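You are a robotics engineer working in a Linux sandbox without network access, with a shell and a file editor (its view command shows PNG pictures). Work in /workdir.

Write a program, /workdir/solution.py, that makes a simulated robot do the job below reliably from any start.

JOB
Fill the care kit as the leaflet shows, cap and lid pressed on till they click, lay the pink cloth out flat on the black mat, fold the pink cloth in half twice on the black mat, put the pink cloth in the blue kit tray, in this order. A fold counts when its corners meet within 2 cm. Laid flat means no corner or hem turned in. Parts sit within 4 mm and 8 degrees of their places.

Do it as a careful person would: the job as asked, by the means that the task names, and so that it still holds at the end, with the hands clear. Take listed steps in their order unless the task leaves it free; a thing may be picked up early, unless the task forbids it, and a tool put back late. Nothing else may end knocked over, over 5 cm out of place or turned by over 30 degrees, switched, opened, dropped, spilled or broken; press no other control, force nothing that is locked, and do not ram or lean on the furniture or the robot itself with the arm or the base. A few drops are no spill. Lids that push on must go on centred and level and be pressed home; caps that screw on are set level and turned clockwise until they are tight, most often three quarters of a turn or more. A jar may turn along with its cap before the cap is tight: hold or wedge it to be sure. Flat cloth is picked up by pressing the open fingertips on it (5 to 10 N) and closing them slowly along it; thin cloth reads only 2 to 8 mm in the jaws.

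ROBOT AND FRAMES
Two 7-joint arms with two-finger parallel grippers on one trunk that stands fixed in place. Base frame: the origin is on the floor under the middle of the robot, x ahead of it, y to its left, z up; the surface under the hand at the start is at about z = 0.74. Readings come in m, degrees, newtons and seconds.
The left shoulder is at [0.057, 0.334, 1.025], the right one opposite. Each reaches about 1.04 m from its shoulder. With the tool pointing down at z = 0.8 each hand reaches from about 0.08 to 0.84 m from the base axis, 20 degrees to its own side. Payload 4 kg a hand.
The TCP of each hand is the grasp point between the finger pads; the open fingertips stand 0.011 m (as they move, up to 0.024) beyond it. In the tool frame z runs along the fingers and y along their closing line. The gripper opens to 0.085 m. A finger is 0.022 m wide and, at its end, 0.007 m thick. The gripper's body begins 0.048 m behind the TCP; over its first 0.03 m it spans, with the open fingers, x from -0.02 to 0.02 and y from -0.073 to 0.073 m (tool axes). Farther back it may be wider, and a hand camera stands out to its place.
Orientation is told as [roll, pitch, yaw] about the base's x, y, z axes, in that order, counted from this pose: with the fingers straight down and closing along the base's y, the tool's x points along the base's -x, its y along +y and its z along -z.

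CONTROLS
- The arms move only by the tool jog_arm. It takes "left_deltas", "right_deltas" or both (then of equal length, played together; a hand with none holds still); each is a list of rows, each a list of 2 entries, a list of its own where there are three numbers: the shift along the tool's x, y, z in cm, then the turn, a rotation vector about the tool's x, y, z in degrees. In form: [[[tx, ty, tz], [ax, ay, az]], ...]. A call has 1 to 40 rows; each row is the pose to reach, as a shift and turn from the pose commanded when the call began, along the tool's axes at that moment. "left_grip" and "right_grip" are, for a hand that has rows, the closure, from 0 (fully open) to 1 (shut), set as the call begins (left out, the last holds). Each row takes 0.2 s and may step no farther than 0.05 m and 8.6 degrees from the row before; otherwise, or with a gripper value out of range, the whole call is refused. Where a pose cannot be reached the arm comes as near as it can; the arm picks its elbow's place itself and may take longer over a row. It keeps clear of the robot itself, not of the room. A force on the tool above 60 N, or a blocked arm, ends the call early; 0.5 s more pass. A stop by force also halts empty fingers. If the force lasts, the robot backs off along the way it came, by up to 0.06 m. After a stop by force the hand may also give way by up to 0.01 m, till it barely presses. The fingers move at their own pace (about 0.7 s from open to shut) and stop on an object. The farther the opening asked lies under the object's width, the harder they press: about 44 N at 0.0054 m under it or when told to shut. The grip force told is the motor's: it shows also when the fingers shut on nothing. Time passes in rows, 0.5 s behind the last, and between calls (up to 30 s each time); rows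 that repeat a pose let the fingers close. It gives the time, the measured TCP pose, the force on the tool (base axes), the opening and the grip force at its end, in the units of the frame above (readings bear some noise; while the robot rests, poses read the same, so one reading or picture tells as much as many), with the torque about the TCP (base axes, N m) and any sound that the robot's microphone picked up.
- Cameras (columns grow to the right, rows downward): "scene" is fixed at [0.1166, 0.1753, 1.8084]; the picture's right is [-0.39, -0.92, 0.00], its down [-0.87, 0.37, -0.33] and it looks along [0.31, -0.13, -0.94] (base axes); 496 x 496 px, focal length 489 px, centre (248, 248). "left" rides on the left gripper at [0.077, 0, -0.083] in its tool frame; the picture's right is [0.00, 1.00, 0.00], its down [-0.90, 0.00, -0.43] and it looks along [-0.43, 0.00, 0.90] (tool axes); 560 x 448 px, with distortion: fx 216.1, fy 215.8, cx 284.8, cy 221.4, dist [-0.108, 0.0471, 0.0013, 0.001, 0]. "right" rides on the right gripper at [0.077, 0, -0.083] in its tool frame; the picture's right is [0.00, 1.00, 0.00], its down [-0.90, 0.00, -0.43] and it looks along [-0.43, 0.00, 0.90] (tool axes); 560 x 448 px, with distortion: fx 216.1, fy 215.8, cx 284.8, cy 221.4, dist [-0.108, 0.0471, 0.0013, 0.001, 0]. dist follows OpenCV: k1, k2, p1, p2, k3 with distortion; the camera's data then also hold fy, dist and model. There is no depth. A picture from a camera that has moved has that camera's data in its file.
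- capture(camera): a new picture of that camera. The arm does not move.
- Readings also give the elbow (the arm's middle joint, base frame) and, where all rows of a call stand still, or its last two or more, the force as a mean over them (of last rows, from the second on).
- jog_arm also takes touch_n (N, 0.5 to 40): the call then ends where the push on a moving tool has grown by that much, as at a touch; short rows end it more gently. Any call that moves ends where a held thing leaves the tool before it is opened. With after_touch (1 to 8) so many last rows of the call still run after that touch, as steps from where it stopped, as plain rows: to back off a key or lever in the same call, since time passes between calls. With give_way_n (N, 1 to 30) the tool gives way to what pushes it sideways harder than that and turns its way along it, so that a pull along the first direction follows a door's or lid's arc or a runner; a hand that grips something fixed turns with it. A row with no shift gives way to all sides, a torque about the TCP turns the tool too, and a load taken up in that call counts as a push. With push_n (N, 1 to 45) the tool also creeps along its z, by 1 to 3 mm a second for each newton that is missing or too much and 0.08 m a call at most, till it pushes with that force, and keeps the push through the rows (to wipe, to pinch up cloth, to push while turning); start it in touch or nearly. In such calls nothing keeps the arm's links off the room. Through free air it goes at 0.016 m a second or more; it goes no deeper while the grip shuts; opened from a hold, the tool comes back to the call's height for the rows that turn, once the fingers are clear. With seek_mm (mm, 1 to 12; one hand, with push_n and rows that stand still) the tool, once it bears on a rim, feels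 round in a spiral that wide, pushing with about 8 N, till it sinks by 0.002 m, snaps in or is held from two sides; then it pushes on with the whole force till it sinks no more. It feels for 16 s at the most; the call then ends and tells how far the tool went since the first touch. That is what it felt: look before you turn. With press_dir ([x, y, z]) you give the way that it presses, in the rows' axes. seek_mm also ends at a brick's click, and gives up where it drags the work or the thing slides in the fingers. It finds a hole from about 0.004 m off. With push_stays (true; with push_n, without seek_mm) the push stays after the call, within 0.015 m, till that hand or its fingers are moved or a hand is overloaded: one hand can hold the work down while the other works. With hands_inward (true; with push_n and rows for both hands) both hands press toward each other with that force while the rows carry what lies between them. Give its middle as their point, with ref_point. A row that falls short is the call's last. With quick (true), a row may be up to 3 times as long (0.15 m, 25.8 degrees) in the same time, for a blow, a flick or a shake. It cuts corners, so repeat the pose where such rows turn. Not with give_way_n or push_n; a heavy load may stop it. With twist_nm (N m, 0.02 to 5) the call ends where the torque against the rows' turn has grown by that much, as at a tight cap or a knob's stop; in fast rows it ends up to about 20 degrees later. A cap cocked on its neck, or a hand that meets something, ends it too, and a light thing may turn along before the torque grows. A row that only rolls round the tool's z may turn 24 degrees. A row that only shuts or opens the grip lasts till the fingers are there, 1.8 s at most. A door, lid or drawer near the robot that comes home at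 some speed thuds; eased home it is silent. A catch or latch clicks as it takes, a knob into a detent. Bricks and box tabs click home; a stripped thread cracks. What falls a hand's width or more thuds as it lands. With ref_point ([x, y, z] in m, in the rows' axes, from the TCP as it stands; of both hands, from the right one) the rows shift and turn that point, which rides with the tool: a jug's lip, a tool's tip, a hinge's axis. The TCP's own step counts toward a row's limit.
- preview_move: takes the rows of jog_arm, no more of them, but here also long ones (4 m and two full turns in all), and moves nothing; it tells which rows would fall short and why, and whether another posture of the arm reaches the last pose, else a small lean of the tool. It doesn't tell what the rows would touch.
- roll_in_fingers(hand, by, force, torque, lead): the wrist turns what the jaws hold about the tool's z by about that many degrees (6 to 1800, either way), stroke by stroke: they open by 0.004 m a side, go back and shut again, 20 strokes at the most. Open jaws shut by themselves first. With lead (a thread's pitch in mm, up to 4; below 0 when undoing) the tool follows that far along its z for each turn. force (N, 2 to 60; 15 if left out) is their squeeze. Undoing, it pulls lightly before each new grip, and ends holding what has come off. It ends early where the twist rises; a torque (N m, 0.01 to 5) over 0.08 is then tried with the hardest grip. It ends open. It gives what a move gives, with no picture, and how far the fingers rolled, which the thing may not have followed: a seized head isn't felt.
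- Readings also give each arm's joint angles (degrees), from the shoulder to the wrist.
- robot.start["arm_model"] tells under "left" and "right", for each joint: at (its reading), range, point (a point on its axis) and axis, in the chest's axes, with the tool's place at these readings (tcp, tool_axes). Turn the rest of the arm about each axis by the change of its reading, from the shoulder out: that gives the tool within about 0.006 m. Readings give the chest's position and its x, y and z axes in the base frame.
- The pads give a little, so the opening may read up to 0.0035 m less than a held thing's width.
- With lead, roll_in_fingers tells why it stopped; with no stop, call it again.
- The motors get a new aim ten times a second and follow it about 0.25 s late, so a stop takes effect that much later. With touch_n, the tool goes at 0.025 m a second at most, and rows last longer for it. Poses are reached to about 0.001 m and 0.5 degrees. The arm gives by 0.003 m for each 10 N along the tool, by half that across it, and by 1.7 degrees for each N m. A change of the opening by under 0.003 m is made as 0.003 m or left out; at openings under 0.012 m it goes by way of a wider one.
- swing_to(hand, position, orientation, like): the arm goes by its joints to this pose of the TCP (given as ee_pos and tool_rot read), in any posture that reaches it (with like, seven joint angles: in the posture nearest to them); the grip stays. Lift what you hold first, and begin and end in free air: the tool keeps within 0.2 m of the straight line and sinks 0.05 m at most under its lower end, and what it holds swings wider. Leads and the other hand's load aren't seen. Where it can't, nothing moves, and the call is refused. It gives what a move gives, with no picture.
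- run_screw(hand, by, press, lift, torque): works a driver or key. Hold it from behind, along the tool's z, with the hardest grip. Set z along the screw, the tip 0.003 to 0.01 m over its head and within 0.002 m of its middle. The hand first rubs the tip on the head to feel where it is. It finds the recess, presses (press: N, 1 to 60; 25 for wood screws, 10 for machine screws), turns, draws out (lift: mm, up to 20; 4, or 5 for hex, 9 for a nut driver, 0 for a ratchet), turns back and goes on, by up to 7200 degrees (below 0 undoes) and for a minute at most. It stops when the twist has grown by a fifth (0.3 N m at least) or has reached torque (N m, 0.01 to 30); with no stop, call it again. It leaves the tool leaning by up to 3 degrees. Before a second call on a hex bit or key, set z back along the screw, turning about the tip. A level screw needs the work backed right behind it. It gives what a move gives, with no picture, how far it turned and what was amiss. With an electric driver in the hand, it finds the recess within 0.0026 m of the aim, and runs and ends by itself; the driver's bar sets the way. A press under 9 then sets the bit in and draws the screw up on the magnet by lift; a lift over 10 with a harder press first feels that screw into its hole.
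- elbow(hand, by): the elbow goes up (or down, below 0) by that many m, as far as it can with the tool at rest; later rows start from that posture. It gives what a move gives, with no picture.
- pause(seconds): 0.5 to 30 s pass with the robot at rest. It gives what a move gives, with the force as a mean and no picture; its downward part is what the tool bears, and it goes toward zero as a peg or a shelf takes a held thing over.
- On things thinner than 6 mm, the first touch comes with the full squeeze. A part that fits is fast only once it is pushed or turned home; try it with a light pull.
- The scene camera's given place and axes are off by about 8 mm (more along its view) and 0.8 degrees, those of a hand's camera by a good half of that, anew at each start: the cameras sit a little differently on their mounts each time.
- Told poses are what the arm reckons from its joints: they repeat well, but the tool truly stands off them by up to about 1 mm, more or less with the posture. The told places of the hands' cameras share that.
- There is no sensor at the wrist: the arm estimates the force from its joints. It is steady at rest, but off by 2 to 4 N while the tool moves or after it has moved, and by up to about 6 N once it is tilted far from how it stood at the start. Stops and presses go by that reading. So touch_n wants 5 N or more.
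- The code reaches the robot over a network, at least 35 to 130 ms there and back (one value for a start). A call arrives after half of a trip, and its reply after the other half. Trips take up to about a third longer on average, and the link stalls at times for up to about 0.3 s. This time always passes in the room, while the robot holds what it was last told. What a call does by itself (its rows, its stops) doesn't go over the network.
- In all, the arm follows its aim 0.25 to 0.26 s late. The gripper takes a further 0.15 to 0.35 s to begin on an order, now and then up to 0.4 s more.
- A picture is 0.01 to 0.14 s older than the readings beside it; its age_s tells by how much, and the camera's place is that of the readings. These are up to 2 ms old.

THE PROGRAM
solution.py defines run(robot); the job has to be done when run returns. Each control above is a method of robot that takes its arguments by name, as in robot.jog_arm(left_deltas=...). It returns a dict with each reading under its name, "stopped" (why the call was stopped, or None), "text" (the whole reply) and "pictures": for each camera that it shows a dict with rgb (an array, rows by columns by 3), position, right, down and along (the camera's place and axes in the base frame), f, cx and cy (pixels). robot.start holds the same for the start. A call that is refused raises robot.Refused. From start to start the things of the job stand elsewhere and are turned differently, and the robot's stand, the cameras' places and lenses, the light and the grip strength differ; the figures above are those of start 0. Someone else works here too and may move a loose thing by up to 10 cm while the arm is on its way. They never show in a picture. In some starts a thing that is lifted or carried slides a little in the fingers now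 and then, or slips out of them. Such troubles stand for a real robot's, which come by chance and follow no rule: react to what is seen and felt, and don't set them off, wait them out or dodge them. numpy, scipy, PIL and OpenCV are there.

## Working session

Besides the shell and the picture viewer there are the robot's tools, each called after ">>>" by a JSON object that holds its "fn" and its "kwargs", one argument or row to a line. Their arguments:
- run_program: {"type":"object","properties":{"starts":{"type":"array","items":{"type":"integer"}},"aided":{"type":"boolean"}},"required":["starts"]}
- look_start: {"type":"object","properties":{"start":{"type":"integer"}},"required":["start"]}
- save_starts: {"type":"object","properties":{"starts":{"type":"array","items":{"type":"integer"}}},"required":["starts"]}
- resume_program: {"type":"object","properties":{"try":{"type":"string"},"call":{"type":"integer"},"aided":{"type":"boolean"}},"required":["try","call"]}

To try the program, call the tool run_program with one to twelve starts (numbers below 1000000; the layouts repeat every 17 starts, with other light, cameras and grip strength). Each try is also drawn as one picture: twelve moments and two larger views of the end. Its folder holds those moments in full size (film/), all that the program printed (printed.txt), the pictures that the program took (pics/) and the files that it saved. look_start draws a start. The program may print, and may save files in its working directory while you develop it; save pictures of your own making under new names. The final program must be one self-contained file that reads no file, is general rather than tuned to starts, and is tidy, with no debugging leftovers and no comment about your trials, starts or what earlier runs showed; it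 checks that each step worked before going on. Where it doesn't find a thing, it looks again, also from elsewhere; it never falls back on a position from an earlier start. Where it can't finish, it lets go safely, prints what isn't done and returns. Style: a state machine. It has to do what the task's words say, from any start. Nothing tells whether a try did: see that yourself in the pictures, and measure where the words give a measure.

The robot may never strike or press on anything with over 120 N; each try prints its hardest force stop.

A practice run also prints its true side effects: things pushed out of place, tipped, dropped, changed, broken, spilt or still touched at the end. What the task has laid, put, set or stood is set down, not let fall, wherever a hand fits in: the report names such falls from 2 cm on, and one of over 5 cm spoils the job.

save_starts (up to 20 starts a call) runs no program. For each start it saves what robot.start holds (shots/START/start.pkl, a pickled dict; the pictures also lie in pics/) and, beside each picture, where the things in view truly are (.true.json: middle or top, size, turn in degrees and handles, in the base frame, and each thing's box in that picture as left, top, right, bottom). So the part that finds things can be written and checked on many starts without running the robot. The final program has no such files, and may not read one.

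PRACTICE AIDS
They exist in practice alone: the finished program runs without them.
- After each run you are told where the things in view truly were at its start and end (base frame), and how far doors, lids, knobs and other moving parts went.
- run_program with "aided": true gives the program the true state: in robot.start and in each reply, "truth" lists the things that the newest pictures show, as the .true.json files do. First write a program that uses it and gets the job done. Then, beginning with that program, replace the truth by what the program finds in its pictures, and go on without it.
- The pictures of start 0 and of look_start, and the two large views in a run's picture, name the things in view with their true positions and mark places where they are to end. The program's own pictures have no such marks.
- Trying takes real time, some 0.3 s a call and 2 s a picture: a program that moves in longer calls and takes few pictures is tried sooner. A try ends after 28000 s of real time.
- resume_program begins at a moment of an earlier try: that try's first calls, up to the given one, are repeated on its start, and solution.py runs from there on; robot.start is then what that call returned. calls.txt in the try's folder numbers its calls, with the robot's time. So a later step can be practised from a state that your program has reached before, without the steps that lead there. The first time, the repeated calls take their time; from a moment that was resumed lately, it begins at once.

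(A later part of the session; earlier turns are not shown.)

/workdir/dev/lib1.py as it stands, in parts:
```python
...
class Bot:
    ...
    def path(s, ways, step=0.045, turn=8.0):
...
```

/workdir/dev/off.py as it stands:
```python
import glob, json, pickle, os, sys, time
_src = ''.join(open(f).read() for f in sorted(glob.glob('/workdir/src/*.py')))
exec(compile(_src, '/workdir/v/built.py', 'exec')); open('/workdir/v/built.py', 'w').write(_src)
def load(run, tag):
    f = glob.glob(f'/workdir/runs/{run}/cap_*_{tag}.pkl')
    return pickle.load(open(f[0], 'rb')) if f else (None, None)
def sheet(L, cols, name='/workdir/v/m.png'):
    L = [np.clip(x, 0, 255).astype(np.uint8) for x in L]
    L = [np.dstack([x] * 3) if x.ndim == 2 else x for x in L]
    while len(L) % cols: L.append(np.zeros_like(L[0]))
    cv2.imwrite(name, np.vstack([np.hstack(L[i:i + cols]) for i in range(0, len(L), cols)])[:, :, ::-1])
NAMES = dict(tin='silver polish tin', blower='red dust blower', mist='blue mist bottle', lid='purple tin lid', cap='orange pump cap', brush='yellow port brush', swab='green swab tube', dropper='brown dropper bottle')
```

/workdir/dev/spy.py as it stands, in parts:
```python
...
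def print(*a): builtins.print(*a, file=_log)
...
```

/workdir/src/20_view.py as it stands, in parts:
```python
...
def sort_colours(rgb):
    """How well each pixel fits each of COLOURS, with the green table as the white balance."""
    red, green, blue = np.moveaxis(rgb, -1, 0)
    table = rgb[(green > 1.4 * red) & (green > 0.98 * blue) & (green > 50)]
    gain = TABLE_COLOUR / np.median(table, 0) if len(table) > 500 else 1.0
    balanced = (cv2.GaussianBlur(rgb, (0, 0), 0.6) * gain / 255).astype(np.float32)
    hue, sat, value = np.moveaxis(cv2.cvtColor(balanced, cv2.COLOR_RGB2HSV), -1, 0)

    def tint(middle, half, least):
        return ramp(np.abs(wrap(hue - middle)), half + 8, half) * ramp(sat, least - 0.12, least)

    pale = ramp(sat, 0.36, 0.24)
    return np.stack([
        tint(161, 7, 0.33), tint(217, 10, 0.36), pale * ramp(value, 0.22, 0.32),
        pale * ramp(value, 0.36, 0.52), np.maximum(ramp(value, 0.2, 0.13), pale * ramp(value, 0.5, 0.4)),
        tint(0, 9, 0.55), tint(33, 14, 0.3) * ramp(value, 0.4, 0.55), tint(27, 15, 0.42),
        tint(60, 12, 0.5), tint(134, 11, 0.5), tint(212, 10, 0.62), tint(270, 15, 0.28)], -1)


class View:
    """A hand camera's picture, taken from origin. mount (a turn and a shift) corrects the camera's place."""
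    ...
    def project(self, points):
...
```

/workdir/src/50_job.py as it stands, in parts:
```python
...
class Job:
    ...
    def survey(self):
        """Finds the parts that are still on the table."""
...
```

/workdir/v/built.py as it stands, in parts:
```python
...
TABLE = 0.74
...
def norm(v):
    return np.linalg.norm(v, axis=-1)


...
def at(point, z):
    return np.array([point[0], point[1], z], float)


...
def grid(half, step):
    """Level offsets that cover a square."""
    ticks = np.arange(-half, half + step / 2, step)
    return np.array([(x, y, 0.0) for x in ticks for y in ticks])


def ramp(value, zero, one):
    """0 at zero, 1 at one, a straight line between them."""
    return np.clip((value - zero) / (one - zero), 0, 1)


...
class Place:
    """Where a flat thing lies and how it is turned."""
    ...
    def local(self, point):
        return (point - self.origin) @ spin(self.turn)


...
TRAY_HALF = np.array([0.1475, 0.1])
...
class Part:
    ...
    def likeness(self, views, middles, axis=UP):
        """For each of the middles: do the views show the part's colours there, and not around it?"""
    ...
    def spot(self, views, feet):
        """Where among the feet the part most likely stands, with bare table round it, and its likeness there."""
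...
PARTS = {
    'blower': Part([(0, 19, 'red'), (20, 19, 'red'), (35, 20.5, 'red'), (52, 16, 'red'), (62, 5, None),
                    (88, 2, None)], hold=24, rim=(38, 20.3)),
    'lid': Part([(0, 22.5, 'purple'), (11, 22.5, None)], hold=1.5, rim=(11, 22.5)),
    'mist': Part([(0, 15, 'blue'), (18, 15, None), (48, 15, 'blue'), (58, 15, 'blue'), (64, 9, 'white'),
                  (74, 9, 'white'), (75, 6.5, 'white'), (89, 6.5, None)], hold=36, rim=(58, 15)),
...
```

>>> {"fn": "run_program", "kwargs": {
  "starts": [3,4,5,6,9,10,11,12],
  "aided": true
}}

```text
start 3: the program ran to its end; ended at 135 s after 87 calls; force stops 0; side effects: none; picture: runs/032_start3/film.png
truly, at the start (base frame, m): blue mist bottle middle [0.835, -0.209, 0.784], turned 68.0 degrees; red dust blower middle [0.511, -0.242, 0.784], turned 96.0 degrees; silver polish tin middle [0.466, -0.376, 0.755], turned 104.0 degrees; brown dropper bottle middle [0.673, -0.3, 0.774], turned -28.0 degrees; green swab tube middle [0.73, -0.399, 0.773], turned 77.0 degrees; yellow port brush middle [0.748, -0.28, 0.77], turned -160.0 degrees; orange pump cap middle [0.724, -0.223, 0.754], turned -98.0 degrees; purple tin lid middle [0.425, -0.245, 0.745], turned 171.0 degrees; pink cloth middle [0.874, 0.356, 0.759], its own corners [[0.921, 0.249, 0.772], [0.9, 0.357, 0.741], [0.894, 0.495, 0.741], [0.794, 0.322, 0.741]], 32% lying open; black mat top [0.582, 0.28, 0.74], turned -90.0 degrees; kit case top [0.622, -0.06, 0.744], turned -90.0 degrees; blue kit tray middle [0.575, -0.06, 0.752], turned -90.0 degrees; pocketed middle frame middle [0.597, -0.475, 0.756], turned -90.0 degrees; wide parts rest middle [0.597, -0.525, 0.746], turned -90.0 degrees
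truly, at the end (base frame, m): blue mist bottle middle [0.835, -0.209, 0.784], turned 68.0 degrees; red dust blower middle [0.496, -0.06, 0.788], turned 137.0 degrees; silver polish tin middle [0.496, -0.124, 0.759], turned 126.0 degrees; brown dropper bottle middle [0.673, -0.3, 0.774], turned -28.0 degrees; green swab tube middle [0.73, -0.399, 0.773], turned 77.0 degrees; yellow port brush middle [0.748, -0.28, 0.77], turned -160.0 degrees; orange pump cap middle [0.724, -0.223, 0.754], turned -98.0 degrees; purple tin lid middle [0.425, -0.245, 0.745], turned 171.0 degrees; pink cloth middle [0.874, 0.356, 0.759], its own corners [[0.921, 0.249, 0.772], [0.9, 0.357, 0.741], [0.894, 0.495, 0.741], [0.794, 0.322, 0.741]], 32% lying open; black mat top [0.582, 0.28, 0.74], turned -90.0 degrees; kit case top [0.622, -0.06, 0.744], turned -90.0 degrees; pocketed middle frame middle [0.597, -0.475, 0.756], turned -90.0 degrees; wide parts rest middle [0.597, -0.525, 0.746], turned -90.0 degrees; copper backed screen middle [0.597, -0.575, 0.754], turned -90.0 degrees; black loudspeaker middle [0.555, -0.661, 0.756], turned -90.0 degrees; round vibration motor middle [0.597, -0.661, 0.755], turned -90.0 degrees
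seated ['tin', 'blower'] {'calibrate': 1, 'tin': 1, 'blower': 1, 'mist': 4}

start 4: the program ran to its end; ended at 302 s after 177 calls; force stops 0; side effects: none; picture: runs/032_start4/film.png
truly, at the start (base frame, m): blue mist bottle middle [0.667, -0.325, 0.784], turned 26.0 degrees; red dust blower middle [0.36, -0.464, 0.784], turned -122.0 degrees; silver polish tin middle [0.509, -0.419, 0.755], turned -106.0 degrees; brown dropper bottle middle [0.722, -0.363, 0.774], turned 138.0 degrees; green swab tube middle [0.343, -0.313, 0.773], turned 98.0 degrees; yellow port brush middle [0.407, -0.317, 0.77], turned -125.0 degrees; orange pump cap middle [0.391, -0.373, 0.754], turned 13.0 degrees; purple tin lid middle [0.433, -0.427, 0.745], turned 180.0 degrees; pink cloth middle [0.724, 0.288, 0.76], its own corners [[0.809, 0.225, 0.753], [0.75, 0.307, 0.741], [0.715, 0.411, 0.741], [0.663, 0.206, 0.741]], 31% lying open; black mat top [0.432, 0.18, 0.74], turned -90.0 degrees; kit case top [0.472, -0.16, 0.744], turned -90.0 degrees; blue kit tray middle [0.425, -0.16, 0.752], turned -90.0 degrees; care kit leaflet middle [0.756, -0.023, 0.873], turned -92.0 degrees; pocketed middle frame middle [0.447, -0.575, 0.756], turned -90.0 degrees
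truly, at the end (base frame, m): blue mist bottle middle [0.351, -0.092, 0.788], turned 174.0 degrees; red dust blower middle [0.346, -0.16, 0.788], turned -67.0 degrees; silver polish tin middle [0.347, -0.224, 0.759], turned -74.0 degrees; brown dropper bottle middle [0.353, -0.091, 0.867], turned -62.0 degrees; green swab tube middle [0.301, -0.151, 0.777], turned 130.0 degrees; yellow port brush middle [0.297, -0.216, 0.774], turned -119.0 degrees; orange pump cap middle [0.391, -0.373, 0.754], turned 13.0 degrees; purple tin lid middle [0.347, -0.224, 0.774], turned -155.0 degrees; pink cloth middle [0.724, 0.288, 0.76], its own corners [[0.809, 0.225, 0.753], [0.75, 0.307, 0.741], [0.715, 0.411, 0.741], [0.663, 0.206, 0.741]], 31% lying open; black mat top [0.432, 0.18, 0.74], turned -90.0 degrees; kit case top [0.472, -0.16, 0.744], turned -90.0 degrees; pocketed middle frame middle [0.447, -0.575, 0.756], turned -90.0 degrees; wide parts rest middle [0.447, -0.625, 0.746], turned -90.0 degrees; copper backed screen middle [0.447, -0.675, 0.754], turned -90.0 degrees; black loudspeaker middle [0.405, -0.761, 0.756], turned -90.0 degrees; round vibration motor middle [0.447, -0.761, 0.755], turned -90.0 degrees
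seated ['tin', 'blower', 'mist', 'lid', 'cap', 'brush', 'swab'] {'calibrate': 1, 'tin': 1, 'blower': 1, 'mist': 1, 'lid': 1, 'cap': 3, 'brush': 1, 'swab': 1, 'dropper': 4}

start 5: the program ran to its end; ended at 243 s after 145 calls; force stops 0; side effects: none; picture: runs/032_start5/film.png
truly, at the start (base frame, m): blue mist bottle middle [0.727, -0.454, 0.784], turned -19.0 degrees; red dust blower middle [0.468, -0.354, 0.784], turned -44.0 degrees; silver polish tin middle [0.542, -0.328, 0.755], turned -11.0 degrees; brown dropper bottle middle [0.399, -0.375, 0.774], turned -124.0 degrees; green swab tube middle [0.391, -0.247, 0.773], turned 63.0 degrees; yellow port brush middle [0.618, -0.354, 0.77], turned 141.0 degrees; orange pump cap middle [0.694, -0.357, 0.754], turned 152.0 degrees; purple tin lid middle [0.505, -0.423, 0.745], turned -92.0 degrees; pink cloth middle [0.906, 0.298, 0.762], its own corners [[0.977, 0.191, 0.763], [0.917, 0.277, 0.741], [0.922, 0.397, 0.746], [0.844, 0.214, 0.741]], 29% lying open; black mat top [0.582, 0.18, 0.74], turned -90.0 degrees; kit case top [0.622, -0.16, 0.744], turned -90.0 degrees; blue kit tray middle [0.575, -0.16, 0.752], turned -90.0 degrees; care kit leaflet middle [0.902, -0.095, 0.873], turned -93.0 degrees
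truly, at the end (base frame, m): blue mist bottle middle [0.501, -0.091, 0.788], turned 20.0 degrees; red dust blower middle [0.496, -0.16, 0.788], turned 1.0 degrees; silver polish tin middle [0.497, -0.223, 0.759], turned 2.0 degrees; brown dropper bottle middle [0.454, -0.092, 0.778], turned 34.0 degrees; green swab tube middle [0.45, -0.151, 0.777], turned 103.0 degrees; yellow port brush middle [0.448, -0.216, 0.774], turned 160.0 degrees; orange pump cap middle [0.501, -0.091, 0.824], turned -177.0 degrees; purple tin lid middle [0.497, -0.223, 0.774], turned -37.0 degrees; pink cloth middle [0.906, 0.298, 0.762], its own corners [[0.977, 0.191, 0.763], [0.917, 0.277, 0.741], [0.922, 0.397, 0.746], [0.844, 0.214, 0.741]], 29% lying open; black mat top [0.582, 0.18, 0.74], turned -90.0 degrees; kit case top [0.622, -0.16, 0.744], turned -90.0 degrees; blue kit tray middle [0.575, -0.16, 0.752], turned -90.0 degrees; care kit leaflet middle [0.902, -0.095, 0.873], turned -93.0 degrees
seated ['tin', 'blower', 'mist', 'lid', 'cap', 'brush', 'swab', 'dropper'] {'calibrate': 1, 'tin': 1, 'blower': 1, 'mist': 1, 'lid': 1, 'cap': 1, 'brush': 1, 'swab': 1, 'dropper': 1}

start 6: the program ran to its end; ended at 264 s after 154 calls; force stops 0; side effects: none; picture: runs/032_start6/film.png
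truly, at the start (base frame, m): blue mist bottle middle [0.586, -0.287, 0.784], turned 28.0 degrees; red dust blower middle [0.652, -0.44, 0.784], turned -96.0 degrees; silver polish tin middle [0.735, -0.428, 0.755], turned 74.0 degrees; brown dropper bottle middle [0.643, -0.256, 0.774], turned -45.0 degrees; green swab tube middle [0.421, -0.387, 0.773], turned 37.0 degrees; yellow port brush middle [0.515, -0.356, 0.77], turned 163.0 degrees; orange pump cap middle [0.465, -0.431, 0.754], turned -83.0 degrees; purple tin lid middle [0.457, -0.255, 0.745], turned 7.0 degrees; pink cloth middle [0.96, 0.333, 0.761], its own corners [[1.028, 0.234, 0.753], [0.98, 0.332, 0.74], [0.984, 0.478, 0.742], [0.868, 0.281, 0.741]], 32% lying open; black mat top [0.582, 0.23, 0.74], turned -90.0 degrees; kit case top [0.622, -0.11, 0.744], turned -90.0 degrees; pocketed middle frame middle [0.597, -0.525, 0.756], turned -90.0 degrees; blue kit tray middle [0.575, -0.11, 0.752], turned -90.0 degrees; wide parts rest middle [0.597, -0.575, 0.746], turned -90.0 degrees; copper backed screen middle [0.597, -0.625, 0.754], turned -90.0 degrees; care kit leaflet middle [0.884, -0.18, 0.873], turned -93.0 degrees
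truly, at the end (base frame, m): blue mist bottle middle [0.501, -0.042, 0.788], turned 47.0 degrees; red dust blower middle [0.496, -0.109, 0.788], turned -130.0 degrees; silver polish tin middle [0.497, -0.173, 0.759], turned 112.0 degrees; brown dropper bottle middle [0.643, -0.256, 0.774], turned -45.0 degrees; green swab tube middle [0.421, -0.387, 0.773], turned 37.0 degrees; yellow port brush middle [0.448, -0.166, 0.774], turned 168.0 degrees; orange pump cap middle [0.501, -0.042, 0.824], turned -55.0 degrees; purple tin lid middle [0.497, -0.173, 0.774], turned 117.0 degrees; pink cloth middle [0.96, 0.333, 0.761], its own corners [[1.028, 0.234, 0.753], [0.98, 0.332, 0.74], [0.984, 0.478, 0.742], [0.868, 0.281, 0.741]], 32% lying open; black mat top [0.582, 0.23, 0.74], turned -90.0 degrees; kit case top [0.622, -0.109, 0.744], turned -90.0 degrees; pocketed middle frame middle [0.597, -0.525, 0.756], turned -90.0 degrees; wide parts rest middle [0.597, -0.575, 0.746], turned -90.0 degrees; copper backed screen middle [0.597, -0.625, 0.754], turned -90.0 degrees; black loudspeaker middle [0.555, -0.711, 0.756], turned -90.0 degrees; round vibration motor middle [0.597, -0.711, 0.755], turned -90.0 degrees
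seated ['tin', 'blower', 'mist', 'lid', 'cap', 'brush'] {'calibrate': 1, 'tin': 1, 'blower': 1, 'mist': 1, 'lid': 1, 'cap': 1, 'brush': 1, 'swab': 4}

start 9: the program ran to its end; ended at 259 s after 147 calls; force stops 0; side effects: none; picture: runs/032_start9/film.png
truly, at the start (base frame, m): blue mist bottle middle [0.585, -0.327, 0.784], turned 130.0 degrees; red dust blower middle [0.419, -0.335, 0.784], turned -43.0 degrees; silver polish tin middle [0.44, -0.427, 0.755], turned 16.0 degrees; brown dropper bottle middle [0.717, -0.26, 0.774], turned 108.0 degrees; green swab tube middle [0.771, -0.406, 0.773], turned -158.0 degrees; yellow port brush middle [0.55, -0.416, 0.77], turned 82.0 degrees; orange pump cap middle [0.81, -0.336, 0.754], turned 162.0 degrees; purple tin lid middle [0.52, -0.267, 0.745], turned -160.0 degrees; pink cloth middle [0.948, 0.308, 0.758], its own corners [[0.966, 0.176, 0.742], [0.976, 0.306, 0.741], [0.993, 0.433, 0.741], [0.859, 0.274, 0.741]], 34% lying open; black mat top [0.582, 0.23, 0.74], turned -90.0 degrees; kit case top [0.622, -0.11, 0.744], turned -90.0 degrees; blue kit tray middle [0.575, -0.11, 0.752], turned -90.0 degrees; pocketed middle frame middle [0.597, -0.525, 0.756], turned -90.0 degrees; wide parts rest middle [0.597, -0.575, 0.746], turned -90.0 degrees
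truly, at the end (base frame, m): blue mist bottle middle [0.5, -0.042, 0.788], turned 163.0 degrees; red dust blower middle [0.496, -0.11, 0.788], turned 7.0 degrees; silver polish tin middle [0.497, -0.174, 0.759], turned 30.0 degrees; brown dropper bottle middle [0.453, -0.042, 0.778], turned 159.0 degrees; green swab tube middle [0.45, -0.103, 0.777], turned 178.0 degrees; yellow port brush middle [0.448, -0.167, 0.774], turned 105.0 degrees; orange pump cap middle [0.5, -0.042, 0.824], turned 176.0 degrees; purple tin lid middle [0.497, -0.174, 0.774], turned -118.0 degrees; pink cloth middle [0.948, 0.308, 0.758], its own corners [[0.966, 0.176, 0.742], [0.976, 0.306, 0.741], [0.993, 0.433, 0.741], [0.859, 0.274, 0.741]], 34% lying open; black mat top [0.582, 0.23, 0.74], turned -90.0 degrees; kit case top [0.622, -0.109, 0.744], turned -89.0 degrees; blue kit tray middle [0.575, -0.109, 0.752], turned -89.0 degrees
seated ['tin', 'blower', 'mist', 'lid', 'cap', 'brush', 'swab', 'dropper'] {'calibrate': 1, 'tin': 1, 'blower': 1, 'mist': 1, 'lid': 1, 'cap': 1, 'brush': 1, 'swab': 1, 'dropper': 1}

start 10: the program ran to its end; ended at 249 s after 151 calls; force stops 0; side effects: none; picture: runs/032_start10/film.png
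truly, at the start (base frame, m): blue mist bottle middle [0.547, -0.444, 0.784], turned 53.0 degrees; red dust blower middle [0.597, -0.54, 0.784], turned 103.0 degrees; silver polish tin middle [0.37, -0.381, 0.755], turned 77.0 degrees; brown dropper bottle middle [0.44, -0.344, 0.774], turned -90.0 degrees; green swab tube middle [0.519, -0.361, 0.773], turned 179.0 degrees; yellow port brush middle [0.394, -0.519, 0.77], turned -75.0 degrees; orange pump cap middle [0.426, -0.392, 0.754], turned 166.0 degrees; purple tin lid middle [0.459, -0.462, 0.745], turned 105.0 degrees; pink cloth middle [0.722, 0.238, 0.76], its own corners [[0.793, 0.149, 0.759], [0.749, 0.243, 0.742], [0.746, 0.331, 0.741], [0.647, 0.175, 0.741]], 27% lying open; black mat top [0.482, 0.13, 0.74], turned -90.0 degrees; kit case top [0.522, -0.21, 0.744], turned -90.0 degrees; pocketed middle frame middle [0.497, -0.625, 0.756], turned -90.0 degrees; wide parts rest middle [0.497, -0.675, 0.746], turned -90.0 degrees; copper backed screen middle [0.497, -0.725, 0.754], turned -90.0 degrees; care kit leaflet middle [0.782, -0.197, 0.873], turned -85.0 degrees; blue kit tray middle [0.475, -0.21, 0.752], turned -90.0 degrees
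truly, at the end (base frame, m): blue mist bottle middle [0.401, -0.142, 0.788], turned 25.0 degrees; red dust blower middle [0.396, -0.21, 0.788], turned 94.0 degrees; silver polish tin middle [0.397, -0.274, 0.759], turned 67.0 degrees; brown dropper bottle middle [0.354, -0.142, 0.778], turned -5.0 degrees; green swab tube middle [0.35, -0.202, 0.777], turned -173.0 degrees; yellow port brush middle [0.348, -0.266, 0.774], turned -53.0 degrees; orange pump cap middle [0.401, -0.142, 0.824], turned 153.0 degrees; purple tin lid middle [0.397, -0.274, 0.774], turned 163.0 degrees; pink cloth middle [0.722, 0.238, 0.76], its own corners [[0.793, 0.149, 0.759], [0.749, 0.243, 0.742], [0.746, 0.331, 0.741], [0.647, 0.175, 0.741]], 27% lying open; black mat top [0.482, 0.13, 0.74], turned -90.0 degrees; kit case top [0.522, -0.21, 0.744], turned -90.0 degrees; blue kit tray middle [0.475, -0.21, 0.752], turned -90.0 degrees
seated ['tin', 'blower', 'mist', 'lid', 'cap', 'brush', 'swab', 'dropper'] {'calibrate': 1, 'tin': 1, 'blower': 1, 'mist': 1, 'lid': 1, 'cap': 2, 'brush': 1, 'swab': 1, 'dropper': 1}

start 11: the program ran to its end; ended at 119 s after 72 calls; force stops 0; side effects: none; picture: runs/032_start11/film.png
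truly, at the start (base frame, m): blue mist bottle middle [0.368, -0.262, 0.784], turned -133.0 degrees; red dust blower middle [0.824, -0.315, 0.784], turned 137.0 degrees; silver polish tin middle [0.478, -0.391, 0.755], turned -115.0 degrees; brown dropper bottle middle [0.466, -0.25, 0.774], turned -156.0 degrees; green swab tube middle [0.539, -0.226, 0.773], turned 137.0 degrees; yellow port brush middle [0.374, -0.356, 0.77], turned 154.0 degrees; orange pump cap middle [0.637, -0.395, 0.754], turned 55.0 degrees; purple tin lid middle [0.616, -0.251, 0.745], turned -87.0 degrees; pink cloth middle [0.857, 0.332, 0.757], its own corners [[0.944, 0.227, 0.744], [0.908, 0.349, 0.743], [0.921, 0.439, 0.741], [0.73, 0.319, 0.741]], 37% lying open; black mat top [0.532, 0.28, 0.74], turned -90.0 degrees; kit case top [0.572, -0.06, 0.744], turned -90.0 degrees; blue kit tray middle [0.525, -0.06, 0.752], turned -90.0 degrees; care kit leaflet middle [0.862, 0.058, 0.873], turned -82.0 degrees
truly, at the end (base frame, m): blue mist bottle middle [0.368, -0.262, 0.784], turned -133.0 degrees; red dust blower middle [0.824, -0.315, 0.784], turned 137.0 degrees; silver polish tin middle [0.446, -0.124, 0.759], turned 141.0 degrees; brown dropper bottle middle [0.466, -0.25, 0.774], turned -156.0 degrees; green swab tube middle [0.539, -0.226, 0.773], turned 137.0 degrees; yellow port brush middle [0.374, -0.356, 0.77], turned 154.0 degrees; orange pump cap middle [0.637, -0.395, 0.754], turned 55.0 degrees; purple tin lid middle [0.616, -0.251, 0.745], turned -87.0 degrees; pink cloth middle [0.857, 0.332, 0.757], its own corners [[0.944, 0.227, 0.744], [0.908, 0.349, 0.743], [0.921, 0.439, 0.741], [0.73, 0.319, 0.741]], 37% lying open; black mat top [0.532, 0.28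, 0.74], turned -90.0 degrees; kit case top [0.572, -0.06, 0.744], turned -90.0 degrees; pocketed middle frame middle [0.547, -0.475, 0.756], turned -90.0 degrees; wide parts rest middle [0.547, -0.525, 0.746], turned -90.0 degrees; copper backed screen middle [0.547, -0.575, 0.754], turned -90.0 degrees; black loudspeaker middle [0.505, -0.661, 0.756], turned -90.0 degrees; round vibration motor middle [0.547, -0.661, 0.755], turned -90.0 degrees
seated ['tin'] {'calibrate': 1, 'tin': 1, 'blower': 4}

start 12: the program ran to its end; ended at 264 s after 166 calls; force stops 0; side effects: none; picture: runs/032_start12/film.png
truly, at the start (base frame, m): blue mist bottle middle [0.566, -0.272, 0.784], turned -126.0 degrees; red dust blower middle [0.46, -0.328, 0.784], turned 35.0 degrees; silver polish tin middle [0.444, -0.408, 0.755], turned 92.0 degrees; brown dropper bottle middle [0.299, -0.151, 0.774], turned -7.0 degrees; green swab tube middle [0.317, -0.41, 0.773], turned -74.0 degrees; yellow port brush middle [0.734, -0.315, 0.77], turned -111.0 degrees; orange pump cap middle [0.662, -0.205, 0.754], turned -152.0 degrees; purple tin lid middle [0.599, -0.349, 0.745], turned -19.0 degrees; pink cloth middle [0.851, 0.3, 0.76], its own corners [[0.894, 0.207, 0.777], [0.865, 0.294, 0.741], [0.86, 0.417, 0.741], [0.784, 0.211, 0.741]], 31% lying open; black mat top [0.482, 0.23, 0.74], turned -90.0 degrees; kit case top [0.522, -0.11, 0.744], turned -90.0 degrees; blue kit tray middle [0.475, -0.11, 0.752], turned -90.0 degrees; care kit leaflet middle [0.809, -0.058, 0.873], turned -93.0 degrees; pocketed middle frame middle [0.497, -0.525, 0.756], turned -90.0 degrees
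truly, at the end (base frame, m): blue mist bottle middle [0.401, -0.042, 0.788], turned -82.0 degrees; red dust blower middle [0.396, -0.11, 0.788], turned 78.0 degrees; silver polish tin middle [0.396, -0.175, 0.759], turned 70.0 degrees; brown dropper bottle middle [0.299, -0.151, 0.774], turned -7.0 degrees; green swab tube middle [0.317, -0.41, 0.773], turned -74.0 degrees; yellow port brush middle [0.347, -0.166, 0.774], turned 14.0 degrees; orange pump cap middle [0.401, -0.042, 0.824], turned -124.0 degrees; purple tin lid middle [0.396, -0.175, 0.774], turned 28.0 degrees; pink cloth middle [0.851, 0.3, 0.76], its own corners [[0.894, 0.207, 0.777], [0.865, 0.294, 0.741], [0.86, 0.417, 0.741], [0.784, 0.211, 0.741]], 31% lying open; black mat top [0.482, 0.23, 0.74], turned -90.0 degrees; kit case top [0.522, -0.11, 0.744], turned -90.0 degrees; pocketed middle frame middle [0.497, -0.525, 0.756], turned -90.0 degrees; wide parts rest middle [0.497, -0.575, 0.746], turned -90.0 degrees; copper backed screen middle [0.497, -0.625, 0.754], turned -90.0 degrees; black loudspeaker middle [0.455, -0.711, 0.756], turned -90.0 degrees; round vibration motor middle [0.497, -0.711, 0.755], turned -90.0 degrees
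seated ['tin', 'blower', 'mist', 'lid', 'cap', 'brush'] {'calibrate': 1, 'tin': 1, 'blower': 1, 'mist': 1, 'lid': 1, 'cap': 2, 'recover': 1, 'brush': 1, 'swab': 4}
```

```bash
cd /workdir && for s in 3 4 6 11 12 10; do echo "=== $s"; awk '/STATE survey/{print; f=1; next} /STATE/{f=0} f&&/sharpen/{print}' runs/032_start$s/log.txt | sed -e "s/np.float64//; s/sharpen//; s/ z \[.*tilt 0//" | head -24 | tr -d '\n' | cut -c1-1700; echo; grep -E "interrupted|Not done" runs/032_start$s/log.txt; done
```

```text
=== 3
STATE survey t=30.5 wall=43     ('blower [510.4, -241.4, 784.0] err [-0.6, 0.6]', (0.8))     ('lid [423.0, -244.8, 745.5] err [-2.0, 0.2]', (0.72))     ('mist [837.1, -208.8, 784.5] err [2.1, 0.2]', (0.74))     ('cap [723.7, -222.7, 754.0] err [-0.3, 0.3]', (0.83))     ('tin [463.7, -374.7, 755.0] err [-2.3, 1.3]', (0.88))     ('brush [747.7, -280.1, 770.0] err [-0.3, -0.1]', (0.72))     ('swab [729.7, -398.1, 773.0] err [-0.3, 0.9]', (0.83))     ('dropper [673.8, -298.7, 774.0] err [0.8, 1.3]', (0.63))STATE survey t=92.7 wall=154     ('lid [423.1, -243.9, 745.5] err [-1.9, 1.1]', (0.71))     ('mist [836.4, -207.9, 784.5] err [1.4, 1.1]', (0.73))     ('cap [724.4, -222.6, 754.0] err [0.4, 0.4]', (0.72))     ('brush [748.4, -279.3, 770.0] err [0.4, 0.7]', (0.72))     ('swab [729.7, -398.7, 773.0] err [-0.3, 0.3]', (0.85))     ('dropper [673.7, -298.6, 774.0] err [0.7, 1.4]', (0.62))STATE survey t=109.0 wall=180     ('lid [424.4, -245.3, 745.5] err [-0.6, -0.3]', (0.71))     ('mist [836.4, -207.9, 784.5] err [1.4, 1.1]', (0.74))     ('cap [723.7, -223.3, 754.0] err [-0.3, -0.3]', (0.74))     ('brush [747.7, -278.6, 770.0] err [-0.3, 1.4]', (0.72))     ('swab [729.7, -398.0, 773.0] err [-0.3, 1.0]', (0.83))     ('dropper [673.0, -298.6, 774.0] err [-0.0, 1.4]', (0.62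))STATE survey t=125.5 wall=206

Not done: too many tries: mist
=== 4
STATE survey t=30.6 wall=43     ('blower [358.7, -463.5, 784.0] err [-1.3, 0.5]', (0.83))     ('lid [431.4, -428.2, 745.5] err [-1.6, -1.2]', (0.75))     ('mist [667.4, -323.5, 784.5] err [0.4, 1.5]', (0.78))     ('cap [723.4, -364.2, 754.0] err [332.4, 8.8]', (0.41))     ('tin [508.8, -419.5, 755.0] err [-0.2, -0.5]', (0.87))     ('brush [406.1, -316.2, 770.0] err [-0.9, 0.8]', (0.7))     ('swab [340.7, -314.2, 773.0] err [-2.3, -1.2]', (0.66))     ('dropper [610.1, -55.5, 774.0] err [-111.9, 307.5]', (0.25))STATE survey t=157.5 wall=244     ('cap [723.5, -364.5, 754.0] err [332.5, 8.5]', (0.43))     ('brush [406.9, -317.9, 770.0] err [-0.1, -0.9]', (0.73))     ('swab [341.5, -313.9, 773.0] err [-1.5, -0.9]', (0.66))     ('dropper [610.2, -47.8, 774.0] err [-111.8, 315.2]', (0.25))STATE survey t=178.3 wall=276     ('cap [723.5, -363.8, 754.0] err [332.5, 9.2]', (0.44))     ('brush [406.2, -317.8, 770.0] err [-0.8, -0.8]', (0.72))     ('swab [341.5, -313.2, 773.0] err [-1.5, -0.2]', (0.65))     ('dropper [609.5, -54.5, 774.0] err [-112.5, 308.5]', (0.25))STATE survey t=272.0 wall=426     ('dropper [611.1, -60.9, 774.0] err [258.1, 30.1]', (0.25))STATE survey t=281.3 wall=441     ('dropper [609.7, -47.7, 774.0] err [256.7, 43.3]', (0.24))STATE survey t=291.3 wall=459

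Not done: too many tries: dropper
=== 6
STATE survey t=37.3 wall=52     ('blower [651.8, -441.2, 784.0] err [-0.2, -1.2]', (0.84))     ('lid [455.1, -254.5, 745.5] err [-1.9, 0.5]', (0.79))     ('mist [585.8, -287.1, 784.5] err [-0.2, -0.1]', (0.57))     ('cap [463.2, -431.2, 754.0] err [-1.8, -0.2]', (0.79))     ('tin [734.5, -428.5, 755.0] err [-0.5, -0.5]', (0.89))     ('brush [514.5, -356.5, 770.0] err [-0.5, -0.5]', (0.68))     ('swab [418.5, -387.8, 773.0] err [-2.5, -0.8]', (0.63))     ('dropper [642.5, -257.2, 774.0] err [-0.5, -1.2]', (0.6))STATE survey t=223.3 wall=366     ('swab [419.0, -388.3, 773.0] err [-2.0, -1.3]', (0.61))     ('dropper [642.3, -256.3, 774.0] err [-0.7, -0.3]', (0.6))STATE survey t=239.2 wall=393     ('swab [419.0, -388.3, 773.0] err [-2.0, -1.3]', (0.62))     ('dropper [643.0, -256.3, 774.0] err [-0.0, -0.3]', (0.61))STATE survey t=255.1 wall=420     ('swab [419.0, -386.9, 773.0] err [-2.0, 0.1]', (0.62))     ('dropper [642.3, -255.6, 774.0] err [-0.7, 0.4]', (0.61))

Not done: too many tries: swab
=== 11
STATE survey t=30.5 wall=43     ('blower [826.1, -314.4, 784.0] err [2.1, 0.6]', (0.88))     ('lid [618.1, -250.4, 745.5] err [2.1, 0.6]', (0.81))     ('mist [365.4, -262.5, 784.5] err [-2.6, -0.5]', (0.64))     ('cap [637.5, -395.1, 754.0] err [0.5, -0.1]', (0.83))     ('tin [478.8, -392.4, 755.0] err [0.8, -1.4]', (0.83))     ('brush [373.5, -356.5, 770.0] err [-0.5, -0.5]', (0.75))     ('swab [538.8, -225.1, 773.0] err [-0.2, 0.9]', (0.63))     ('dropper [465.4, -250.4, 774.0] err [-0.6, -0.4]', (0.63))STATE survey t=74.9 wall=112     ('blower [826.0, -314.4, 784.0] err [2.0, 0.6]', (0.88))     ('lid [618.1, -250.4, 745.5] err [2.1, 0.6]', (0.8))     ('mist [364.7, -261.1, 784.5] err [-3.3, 0.9]', (0.64))     ('cap [637.4, -394.4, 754.0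] err [0.4, 0.6]', (0.84))     ('brush [373.4, -356.5, 770.0] err [-0.6, -0.5]', (0.77))     ('swab [539.4, -225.1, 773.0] err [0.4, 0.9]', (0.62))     ('dropper [467.4, -250.4, 774.0] err [1.4, -0.4]', (0.62))STATE survey t=91.7 wall=137     ('blower [826.0, -313.8, 784.0] err [2.0, 1.2]', (0.89))     ('lid [617.4, -250.4, 745.5] err [1.4, 0.6]', (0.8))     ('mist [364.7, -260.5, 784.5] err [-3.3, 1.5]', (0.63))     ('cap [637.4, -395.1, 754.0] err [0.4, -0.1]', (0.82))     ('brush [373.4, -356.5, 770.0] err [-0.6, -0.5]', (0.76))     ('swab [539.4, -225.8, 773.0] err [0.4, 0.2]', (0.61))

Not done: too many tries: blower
=== 12
STATE survey t=29.9 wall=41     ('blower [457.5, -328.8, 784.0] err [-2.5, -0.8]', (0.81))     ('lid [598.9, -350.8, 745.5] err [-0.1, -1.8]', (0.86))     ('mist [565.5, -273.5, 784.5] err [-0.5, -1.5]', (0.75))     ('cap [662.2, -205.5, 754.0] err [0.2, -0.5]', (0.95))     ('tin [444.2, -407.4, 755.0] err [0.2, 0.6]', (0.78))     ('brush [734.2, -316.1, 770.0] err [0.2, -1.1]', (0.85))     ('swab [314.2, -411.5, 773.0] err [-2.8, -1.5]', (0.74))     ('dropper [296.2, -148.8, 774.0] err [-2.8, 2.2]', (0.62))STATE survey t=149.5 wall=215     ('cap [650.7, -110.3, 754.0] err [-0.3, -0.3]', (0.91))     ('brush [733.3, -316.9, 770.0] err [-0.7, -1.9]', (0.84))     ('swab [314.6, -411.6, 773.0] err [-2.4, -1.6]', (0.64))     ('dropper [296.0, -148.9, 774.0] err [-3.0, 2.1]', (0.54))STATE survey t=224.6 wall=334     ('swab [314.3, -410.8, 773.0] err [-2.7, -0.8]', (0.74))     ('dropper [299.0, -148.1, 774.0] err [0.0, 2.9]', (0.55))STATE survey t=239.7 wall=356     ('swab [313.6, -411.5, 773.0] err [-3.4, -1.5]', (0.73))     ('dropper [296.9, -148.8, 774.0] err [-2.1, 2.2]', (0.52))STATE survey t=254.8 wall=381     ('swab [314.3, -412.1, 773.0] err [-2.7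, -2.1]', (0.73))     ('dropper [298.3, -147.4, 774.0] err [-0.7, 3.6]', (0.53))

interrupted: the fingers are empty
Not done: too many tries: swab
=== 10
STATE survey t=35.3 wall=52     ('blower [597.1, -540.2, 784.0] err [0.1, -0.2]', (0.85))     ('lid [458.4, -463.6, 745.5] err [-0.6, -1.6]', (0.74))     ('mist [546.4, -442.9, 784.5] err [-0.6, 1.1]', (0.67))     ('cap [440.4, -321.6, 754.0] err [14.4, 70.4]', (0.21))     ('tin [367.7, -382.3, 755.0] err [-2.3, -1.3]', (0.85))     ('brush [395.1, -518.9, 770.0] err [1.1, 0.1]', (0.66))     ('swab [517.7, -360.9, 773.0] err [-1.3, 0.1]', (0.72))     ('dropper [441.1, -344.3, 774.0] err [1.1, -0.3]', (0.63))STATE survey t=142.7 wall=227     ('cap [425.6, -390.3, 754.0] err [-0.4, 1.7]', (0.39))     ('brush [394.3, -519.6, 770.0] err [0.3, -0.6]', (0.71))     ('swab [517.6, -360.9, 773.0] err [-1.4, 0.1]', (0.73))     ('dropper [440.3, -345.0, 774.0] err [0.3, -1.0]', (0.64))
```

```bash
cd /workdir && show(){ grep -n "STATE pick" runs/032_start$1/log.txt | sed -n "$2p" | cut -d: -f1 | while read n; do sed -n "$n,+$3p" runs/032_start$1/log.txt | cut -c1-200 | sed -e "s/np.float64//"; done; }; echo 3; show 3 3 11; echo 11; show 11 2 11; echo 6; show 6 7 11; echo 12; show 12 5 16; show 12 8 11
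```

```text
3
STATE pick t=87.9 wall=147
    picking_pose ('mist', array([ 4., 32.,  0.]))
  #52 t=91.5 {} r [815.8, -209.8, 874.8] [-0.2, 32.0, -176.3] F=[1.1, 0.5, 2.6] w=48.8/0.0 
  #53 capture right
    sharpen ('mist [836.5, -208.1, 784.5] err [1.5, 0.9] z [0.74, 0.829] tilt 0', (0.56))
    centre_of_rings ([834.6, -208.5, 798.0], 'moved', [-1.8, -0.5])
    measure mist [834.6, -208.5, 740.0] err [-0.4, 0.5] z [0.74, 0.829] tilt 0
  #54 t=92.7 {'right_grip': 0.46} r [829.1, -208.8, 876.1] [-0.1, 32.0, -176.3] F=[0.9, 1.0, 1.1] w=46.0/0.1 
  #55 capture right
    sharpen ('mist [834.6, -207.8, 784.5] err [-0.4, 1.2] z [0.74, 0.829] tilt 0', (0.12))
STATE survey t=92.7 wall=154
  #56 t=95.9 {} r [469.0, -159.6, 977.2] [0.1, 8.2, -179.9] F=[2.0, -1.1, 1.4] w=46.0/0.0 
11
STATE pick t=69.0 wall=103
    picking_pose ('blower', array([-4., 36.,  0.]))
  #37 t=73.1 {} r [811.7, -315.0, 875.3] [-0.1, 36.0, 175.7] F=[-0.7, -0.6, -1.0] w=52.5/0.1 
  #38 capture right
    sharpen ('blower [824.1, -314.4, 784.0] err [0.1, 0.6] z [0.74, 0.828] tilt 0', (0.12))
    centre_of_rings ([823.3, -314.3, 778.0], 'moved', [-0.8, 0.1])
    measure blower [823.3, -314.3, 740.0] err [-0.7, 0.7] z [0.74, 0.828] tilt 0
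  #39 t=74.9 {'right_grip': 0.33} r [817.8, -314.6, 875.8] [0.0, 36.0, 175.7] F=[-1.5, -1.2, -0.8] w=57.7/0.0 
  #40 capture right
    sharpen ('blower [835.3, -322.3, 784.0] err [11.3, -7.3] z [0.74, 0.828] tilt 0', (0.0))
STATE survey t=74.9 wall=112
  #41 t=78.2 {} r [418.8, -159.2, 976.9] [-0.1, 8.2, -180.0] F=[-0.3, 1.1, -0.1] w=57.7/0.2 
6
STATE pick t=217.6 wall=356
    picking_pose ('swab', array([ -4., -32.,   0.]))
  #119 t=221.7 {} r [309.9, -380.4, 875.7] [-0.1, -32.0, 176.0] F=[-0.5, 0.6, 0.6] w=35.7/0.1 
  #120 capture right
    sharpen ('swab [409.1, -397.2, 773.0] err [-11.9, -10.2] z [0.74, 0.806] tilt 0', (0.0))
    centre_of_rings ([414.1, -397.6, 806.0], 'moved', [5.0, -0.4])
    measure swab [414.1, -397.6, 740.0] err [-6.9, -10.6] z [0.74, 0.806] tilt 0
  #121 t=223.3 {'right_grip': 0.59} r [420.1, -397.7, 875.2] [0.0, -32.0, 176.0] F=[-1.2, 0.5, -0.1] w=35.7/0.1 
  #122 capture right
    sharpen ('swab [419.4, -386.9, 773.0] err [-1.6, 0.1] z [0.74, 0.806] tilt 0', (0.52))
STATE survey t=223.3 wall=366
  #123 t=225.8 {} r [469.3, -209.8, 976.9] [-0.1, 7.8, -179.8] F=[-0.9, 0.0, -0.1] w=35.7/0.2 
12
STATE pick t=134.9 wall=199
    picking_pose ('cap', array([137.,   0.,   0.]))
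  #84 t=139.9 {} r [718.4, -258.1, 874.9] [-0.2, 0.0, -43.3] F=[-0.9, -1.1, 0.8] w=53.1/0.0 
  #85 capture right
    sharpen ('cap [661.5, -205.5, 754.0] err [-0.5, -0.5] z [0.74, 0.767] tilt 0', (0.92))
    centre_of_rings ([662.2, -206.2, 768.0], 'moved', [0.7, -0.7])
    measure cap [662.2, -206.2, 740.0] err [0.2, -1.2] z [0.74, 0.767] tilt 0
  #86 t=141.3 {'right_grip': 0.54} r [662.0, -206.4, 874.9] [-0.1, -0.1, -43.4] F=[1.6, -1.7, -0.5] w=38.4/0.0 
  #87 capture right
    sharpen ('cap [662.9, -207.5, 754.0] err [0.9, -2.5] z [0.74, 0.767] tilt 0', (0.94))
  #88 t=147.2 {'touch_n': 8} r [662.3, -206.1, 771.5] [-0.2, -0.1, -43.4] F=[-0.7, 0.2, 2.0] w=38.4/0.1 
  #89 t=148.4 {'right_grip': 0.86} r [662.0, -206.3, 772.0] [0.1, 0.0, -43.3] F=[0.3, 0.0, 0.5] w=11.1/0.1 
interrupted: the fingers are empty
STATE recover t=148.4 wall=214
  #90 t=149.5 {'right_grip': 0.69} r [662.0, -206.3, 771.9] [0.1, 0.1, -43.3] F=[0.2, 0.0, 0.6] w=26.5/0.0 
STATE survey t=149.5 wall=215
  #91 t=154.9 {} r [369.2, -211.5, 976.8] [0.0, 8.1, -180.0] F=[1.3, -0.6, -0.4] w=26.5/0.1 
STATE pick t=218.9 wall=324
    picking_pose ('swab', array([-13., -28.,   0.]))
  #131 t=223.1 {} r [209.4, -387.4, 875.7] [0.3, -27.9, 166.9] F=[0.9, -1.6, -0.7] w=35.7/0.0 
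  #132 capture right
    sharpen ('swab [305.2, -421.0, 773.0] err [-11.8, -11.0] z [0.74, 0.806] tilt 0', (0.0))
    centre_of_rings ([308.7, -421.8, 806.0], 'moved', [3.5, -0.8])
    measure swab [308.7, -421.8, 740.0] err [-8.3, -11.8] z [0.74, 0.806] tilt 0
  #133 t=224.6 {'right_grip': 0.59} r [313.3, -423.3, 874.8] [0.2, -28.2, 167.0] F=[-1.8, -1.6, -0.7] w=35.7/0.0 
  #134 capture right
    sharpen ('swab [314.0, -409.8, 773.0] err [-3.0, 0.2] z [0.74, 0.806] tilt 0', (0.58))
STATE survey t=224.6 wall=334
  #135 t=226.9 {} r [369.7, -210.7, 977.4] [0.1, 7.9, -179.9] F=[0.5, -1.7, -0.8] w=35.7/0.0 
```

```bash
cd /workdir && cat > /tmp/a.py <<'E'
exec(open('/workdir/dev/off.py').read())
L=[]
for run in ('032_start4','032_start10'):
    for f in sorted(glob.glob(f'runs/{run}/cap_*.pkl')):
        pic,o,m,truth=pickle.load(open(f,'rb'))
        n=int(f[-7:-4])
        if abs(o[2]-1.07)<0.01 and n<26:
            v=View(pic,o,m); t=[t for t in truth if t['name']=='orange pump cap']
            if not t: continue
            u=v.project(np.array(t[0]['centre'])).astype(int)
            im=cv2.copyMakeBorder(v.rgb,40,40,40,40,0)[u[1]:u[1]+80,u[0]:u[0]+80]
            if im.shape[:2]==(80,80):
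                L.append(cv2.resize(im,None,fx=4,fy=4,interpolation=cv2.INTER_CUBIC)); print(run,n,u,PARTS['cap'].likeness([v],np.array([t[0]['centre']])))
sheet(L,4)
E
python3 /tmp/a.py
```

```text
032_start4 11 [425 180] [0.44042031]
032_start4 15 [364 146] [0.191051]
032_start4 17 [341 266] [0.]
032_start4 19 [209 265] [0.]
032_start4 21 [196 147] [0.29125289]
032_start10 11 [415 150] [0.37245346]
032_start10 15 [342 156] [0.03820277]
032_start10 17 [322 275] [0.]
032_start10 19 [192 275] [0.]
032_start10 21 [175 159] [0.30317819]
```

View /workdir/v/m.png

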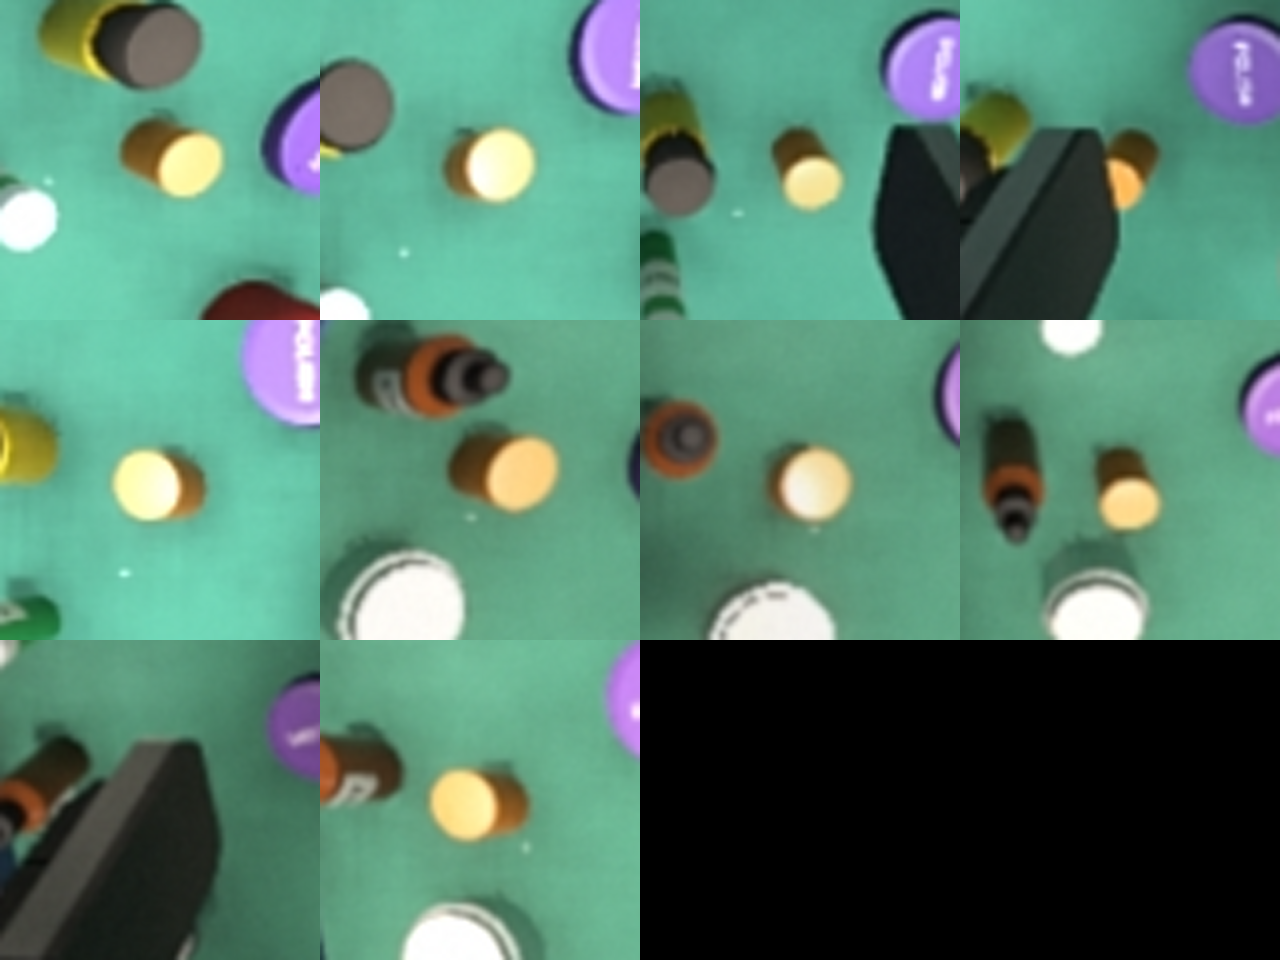

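```bash
cd /workdir && cat > dev/evalspot.py <<'E'
exec(open('/workdir/dev/off.py').read())
import re
def surveys():
    for d in sorted(glob.glob('/workdir/runs/0[3-9][1-9]_start*')):
        if not os.path.exists(d+'/log.txt'): continue
        log=open(d+'/log.txt').read()
        m=re.search(r'STATE survey.*?(?=STATE)',log,re.S)
        if not m: continue
        ns=[int(x) for x in re.findall(r'#(\d+) capture',m.group(0))]
        caps=[pickle.load(open(f'{d}/cap_{n:03d}.pkl','rb')) for n in ns]
        if not caps or caps[0][3] is None: continue
        T={t['name']:t for c in caps for t in c[3]}
        yield d[14:],[View(*c[:3]) for c in caps],T
if __name__=='__main__':
  for d,views,T in surveys():
    tray=Place(at(T['blue kit tray']['centre'],TABLE))
    feet = tray.origin + [0.08, -0.15, 0] + grid(0.36, 0.004)
    feet = feet[(np.abs(tray.local(feet)[:, :2]) > TRAY_HALF + 0.005).any(1)]
    out=[]
    for name,part in PARTS.items():
        c=at(T[NAMES[name]]['centre'],TABLE)
        f,l=part.spot(views,feet)
        f2,l2=part.spot(views,feet[norm(feet-c)>part.radius+.008])
        who=min(NAMES,key=lambda n:norm(at(T[NAMES[n]]['centre'],TABLE)-f2)); who=who[:2] if norm(at(T[NAMES[who]]['centre'],TABLE)-f2)<.025 else '--'
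        out.append(f"{name[:3]} {l:.2f}{'!' if norm(f-c)>.005 else ' '}/{l2:.2f}{who}")
    print(d[4:],' '.join(out))
E
python3 - <<'E'
p='/workdir/src/20_view.py'; s=open(p).read()
s=s.replace("tint(33, 14, 0.3) * ramp(value, 0.4, 0.55),","np.maximum(tint(42, 20, 0.2), pale) * ramp(value, 0.55, 0.7),")
open(p,'w').write(s)
E
python3 dev/evalspot.py
```

```text
start0 blo 0.82 /0.27bl lid 0.84 /0.00-- mis 0.68 /0.31sw cap 0.72 /0.32ti tin 0.79 /0.46-- bru 0.75 /0.27-- swa 0.64 /0.33ti dro 0.61 /0.42br
start10 blo 0.84 /0.27bl lid 0.74 /0.09li mis 0.67 /0.33-- cap 0.60 /0.37ti tin 0.85 /0.62-- bru 0.66 /0.27-- swa 0.72 /0.36ti dro 0.63 /0.39br
start11 blo 0.88 /0.24bl lid 0.81 /0.00ti mis 0.64 /0.32-- cap 0.83 /0.43ti tin 0.84 /0.59-- bru 0.76 /0.26-- swa 0.63 /0.38ti dro 0.62 /0.44ca
start12 blo 0.82 /0.18bl lid 0.86 /0.00-- mis 0.74 /0.30sw cap 0.93 /0.33ti tin 0.78 /0.67-- bru 0.85 /0.27-- swa 0.73 /0.39ti dro 0.63 /0.43ca
start3 blo 0.80 /0.25bl lid 0.72 /0.00-- mis 0.74 /0.32sw cap 0.79 /0.36ti tin 0.88 /0.56-- bru 0.72 /0.27-- swa 0.83 /0.34ti dro 0.62 /0.37br
start4 blo 0.84 /0.27bl lid 0.75 /0.00-- mis 0.78 /0.32-- cap 0.67 /0.31ti tin 0.88 /0.47-- bru 0.72 /0.27-- swa 0.66 /0.33-- dro 0.76 /0.37br
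start5 blo 0.83 /0.24bl lid 0.78 /0.00-- mis 0.68 /0.31-- cap 0.78 /0.32ti tin 0.82 /0.60-- bru 0.78 /0.27-- swa 0.48 /0.33-- dro 0.61 /0.41ca
start6 blo 0.84 /0.26bl lid 0.80 /0.00-- mis 0.59 /0.31sw cap 0.75 /0.35ti tin 0.88 /0.49-- bru 0.68 /0.27-- swa 0.63 /0.41ti dro 0.61 /0.34ca
start9 blo 0.76 /0.32bl lid 0.80 /0.10-- mis 0.60 /0.36sw cap 0.80 /0.42-- tin 0.79 /0.79-- bru 0.73 /0.27-- swa 0.69 /0.35ti dro 0.57 /0.40br
```

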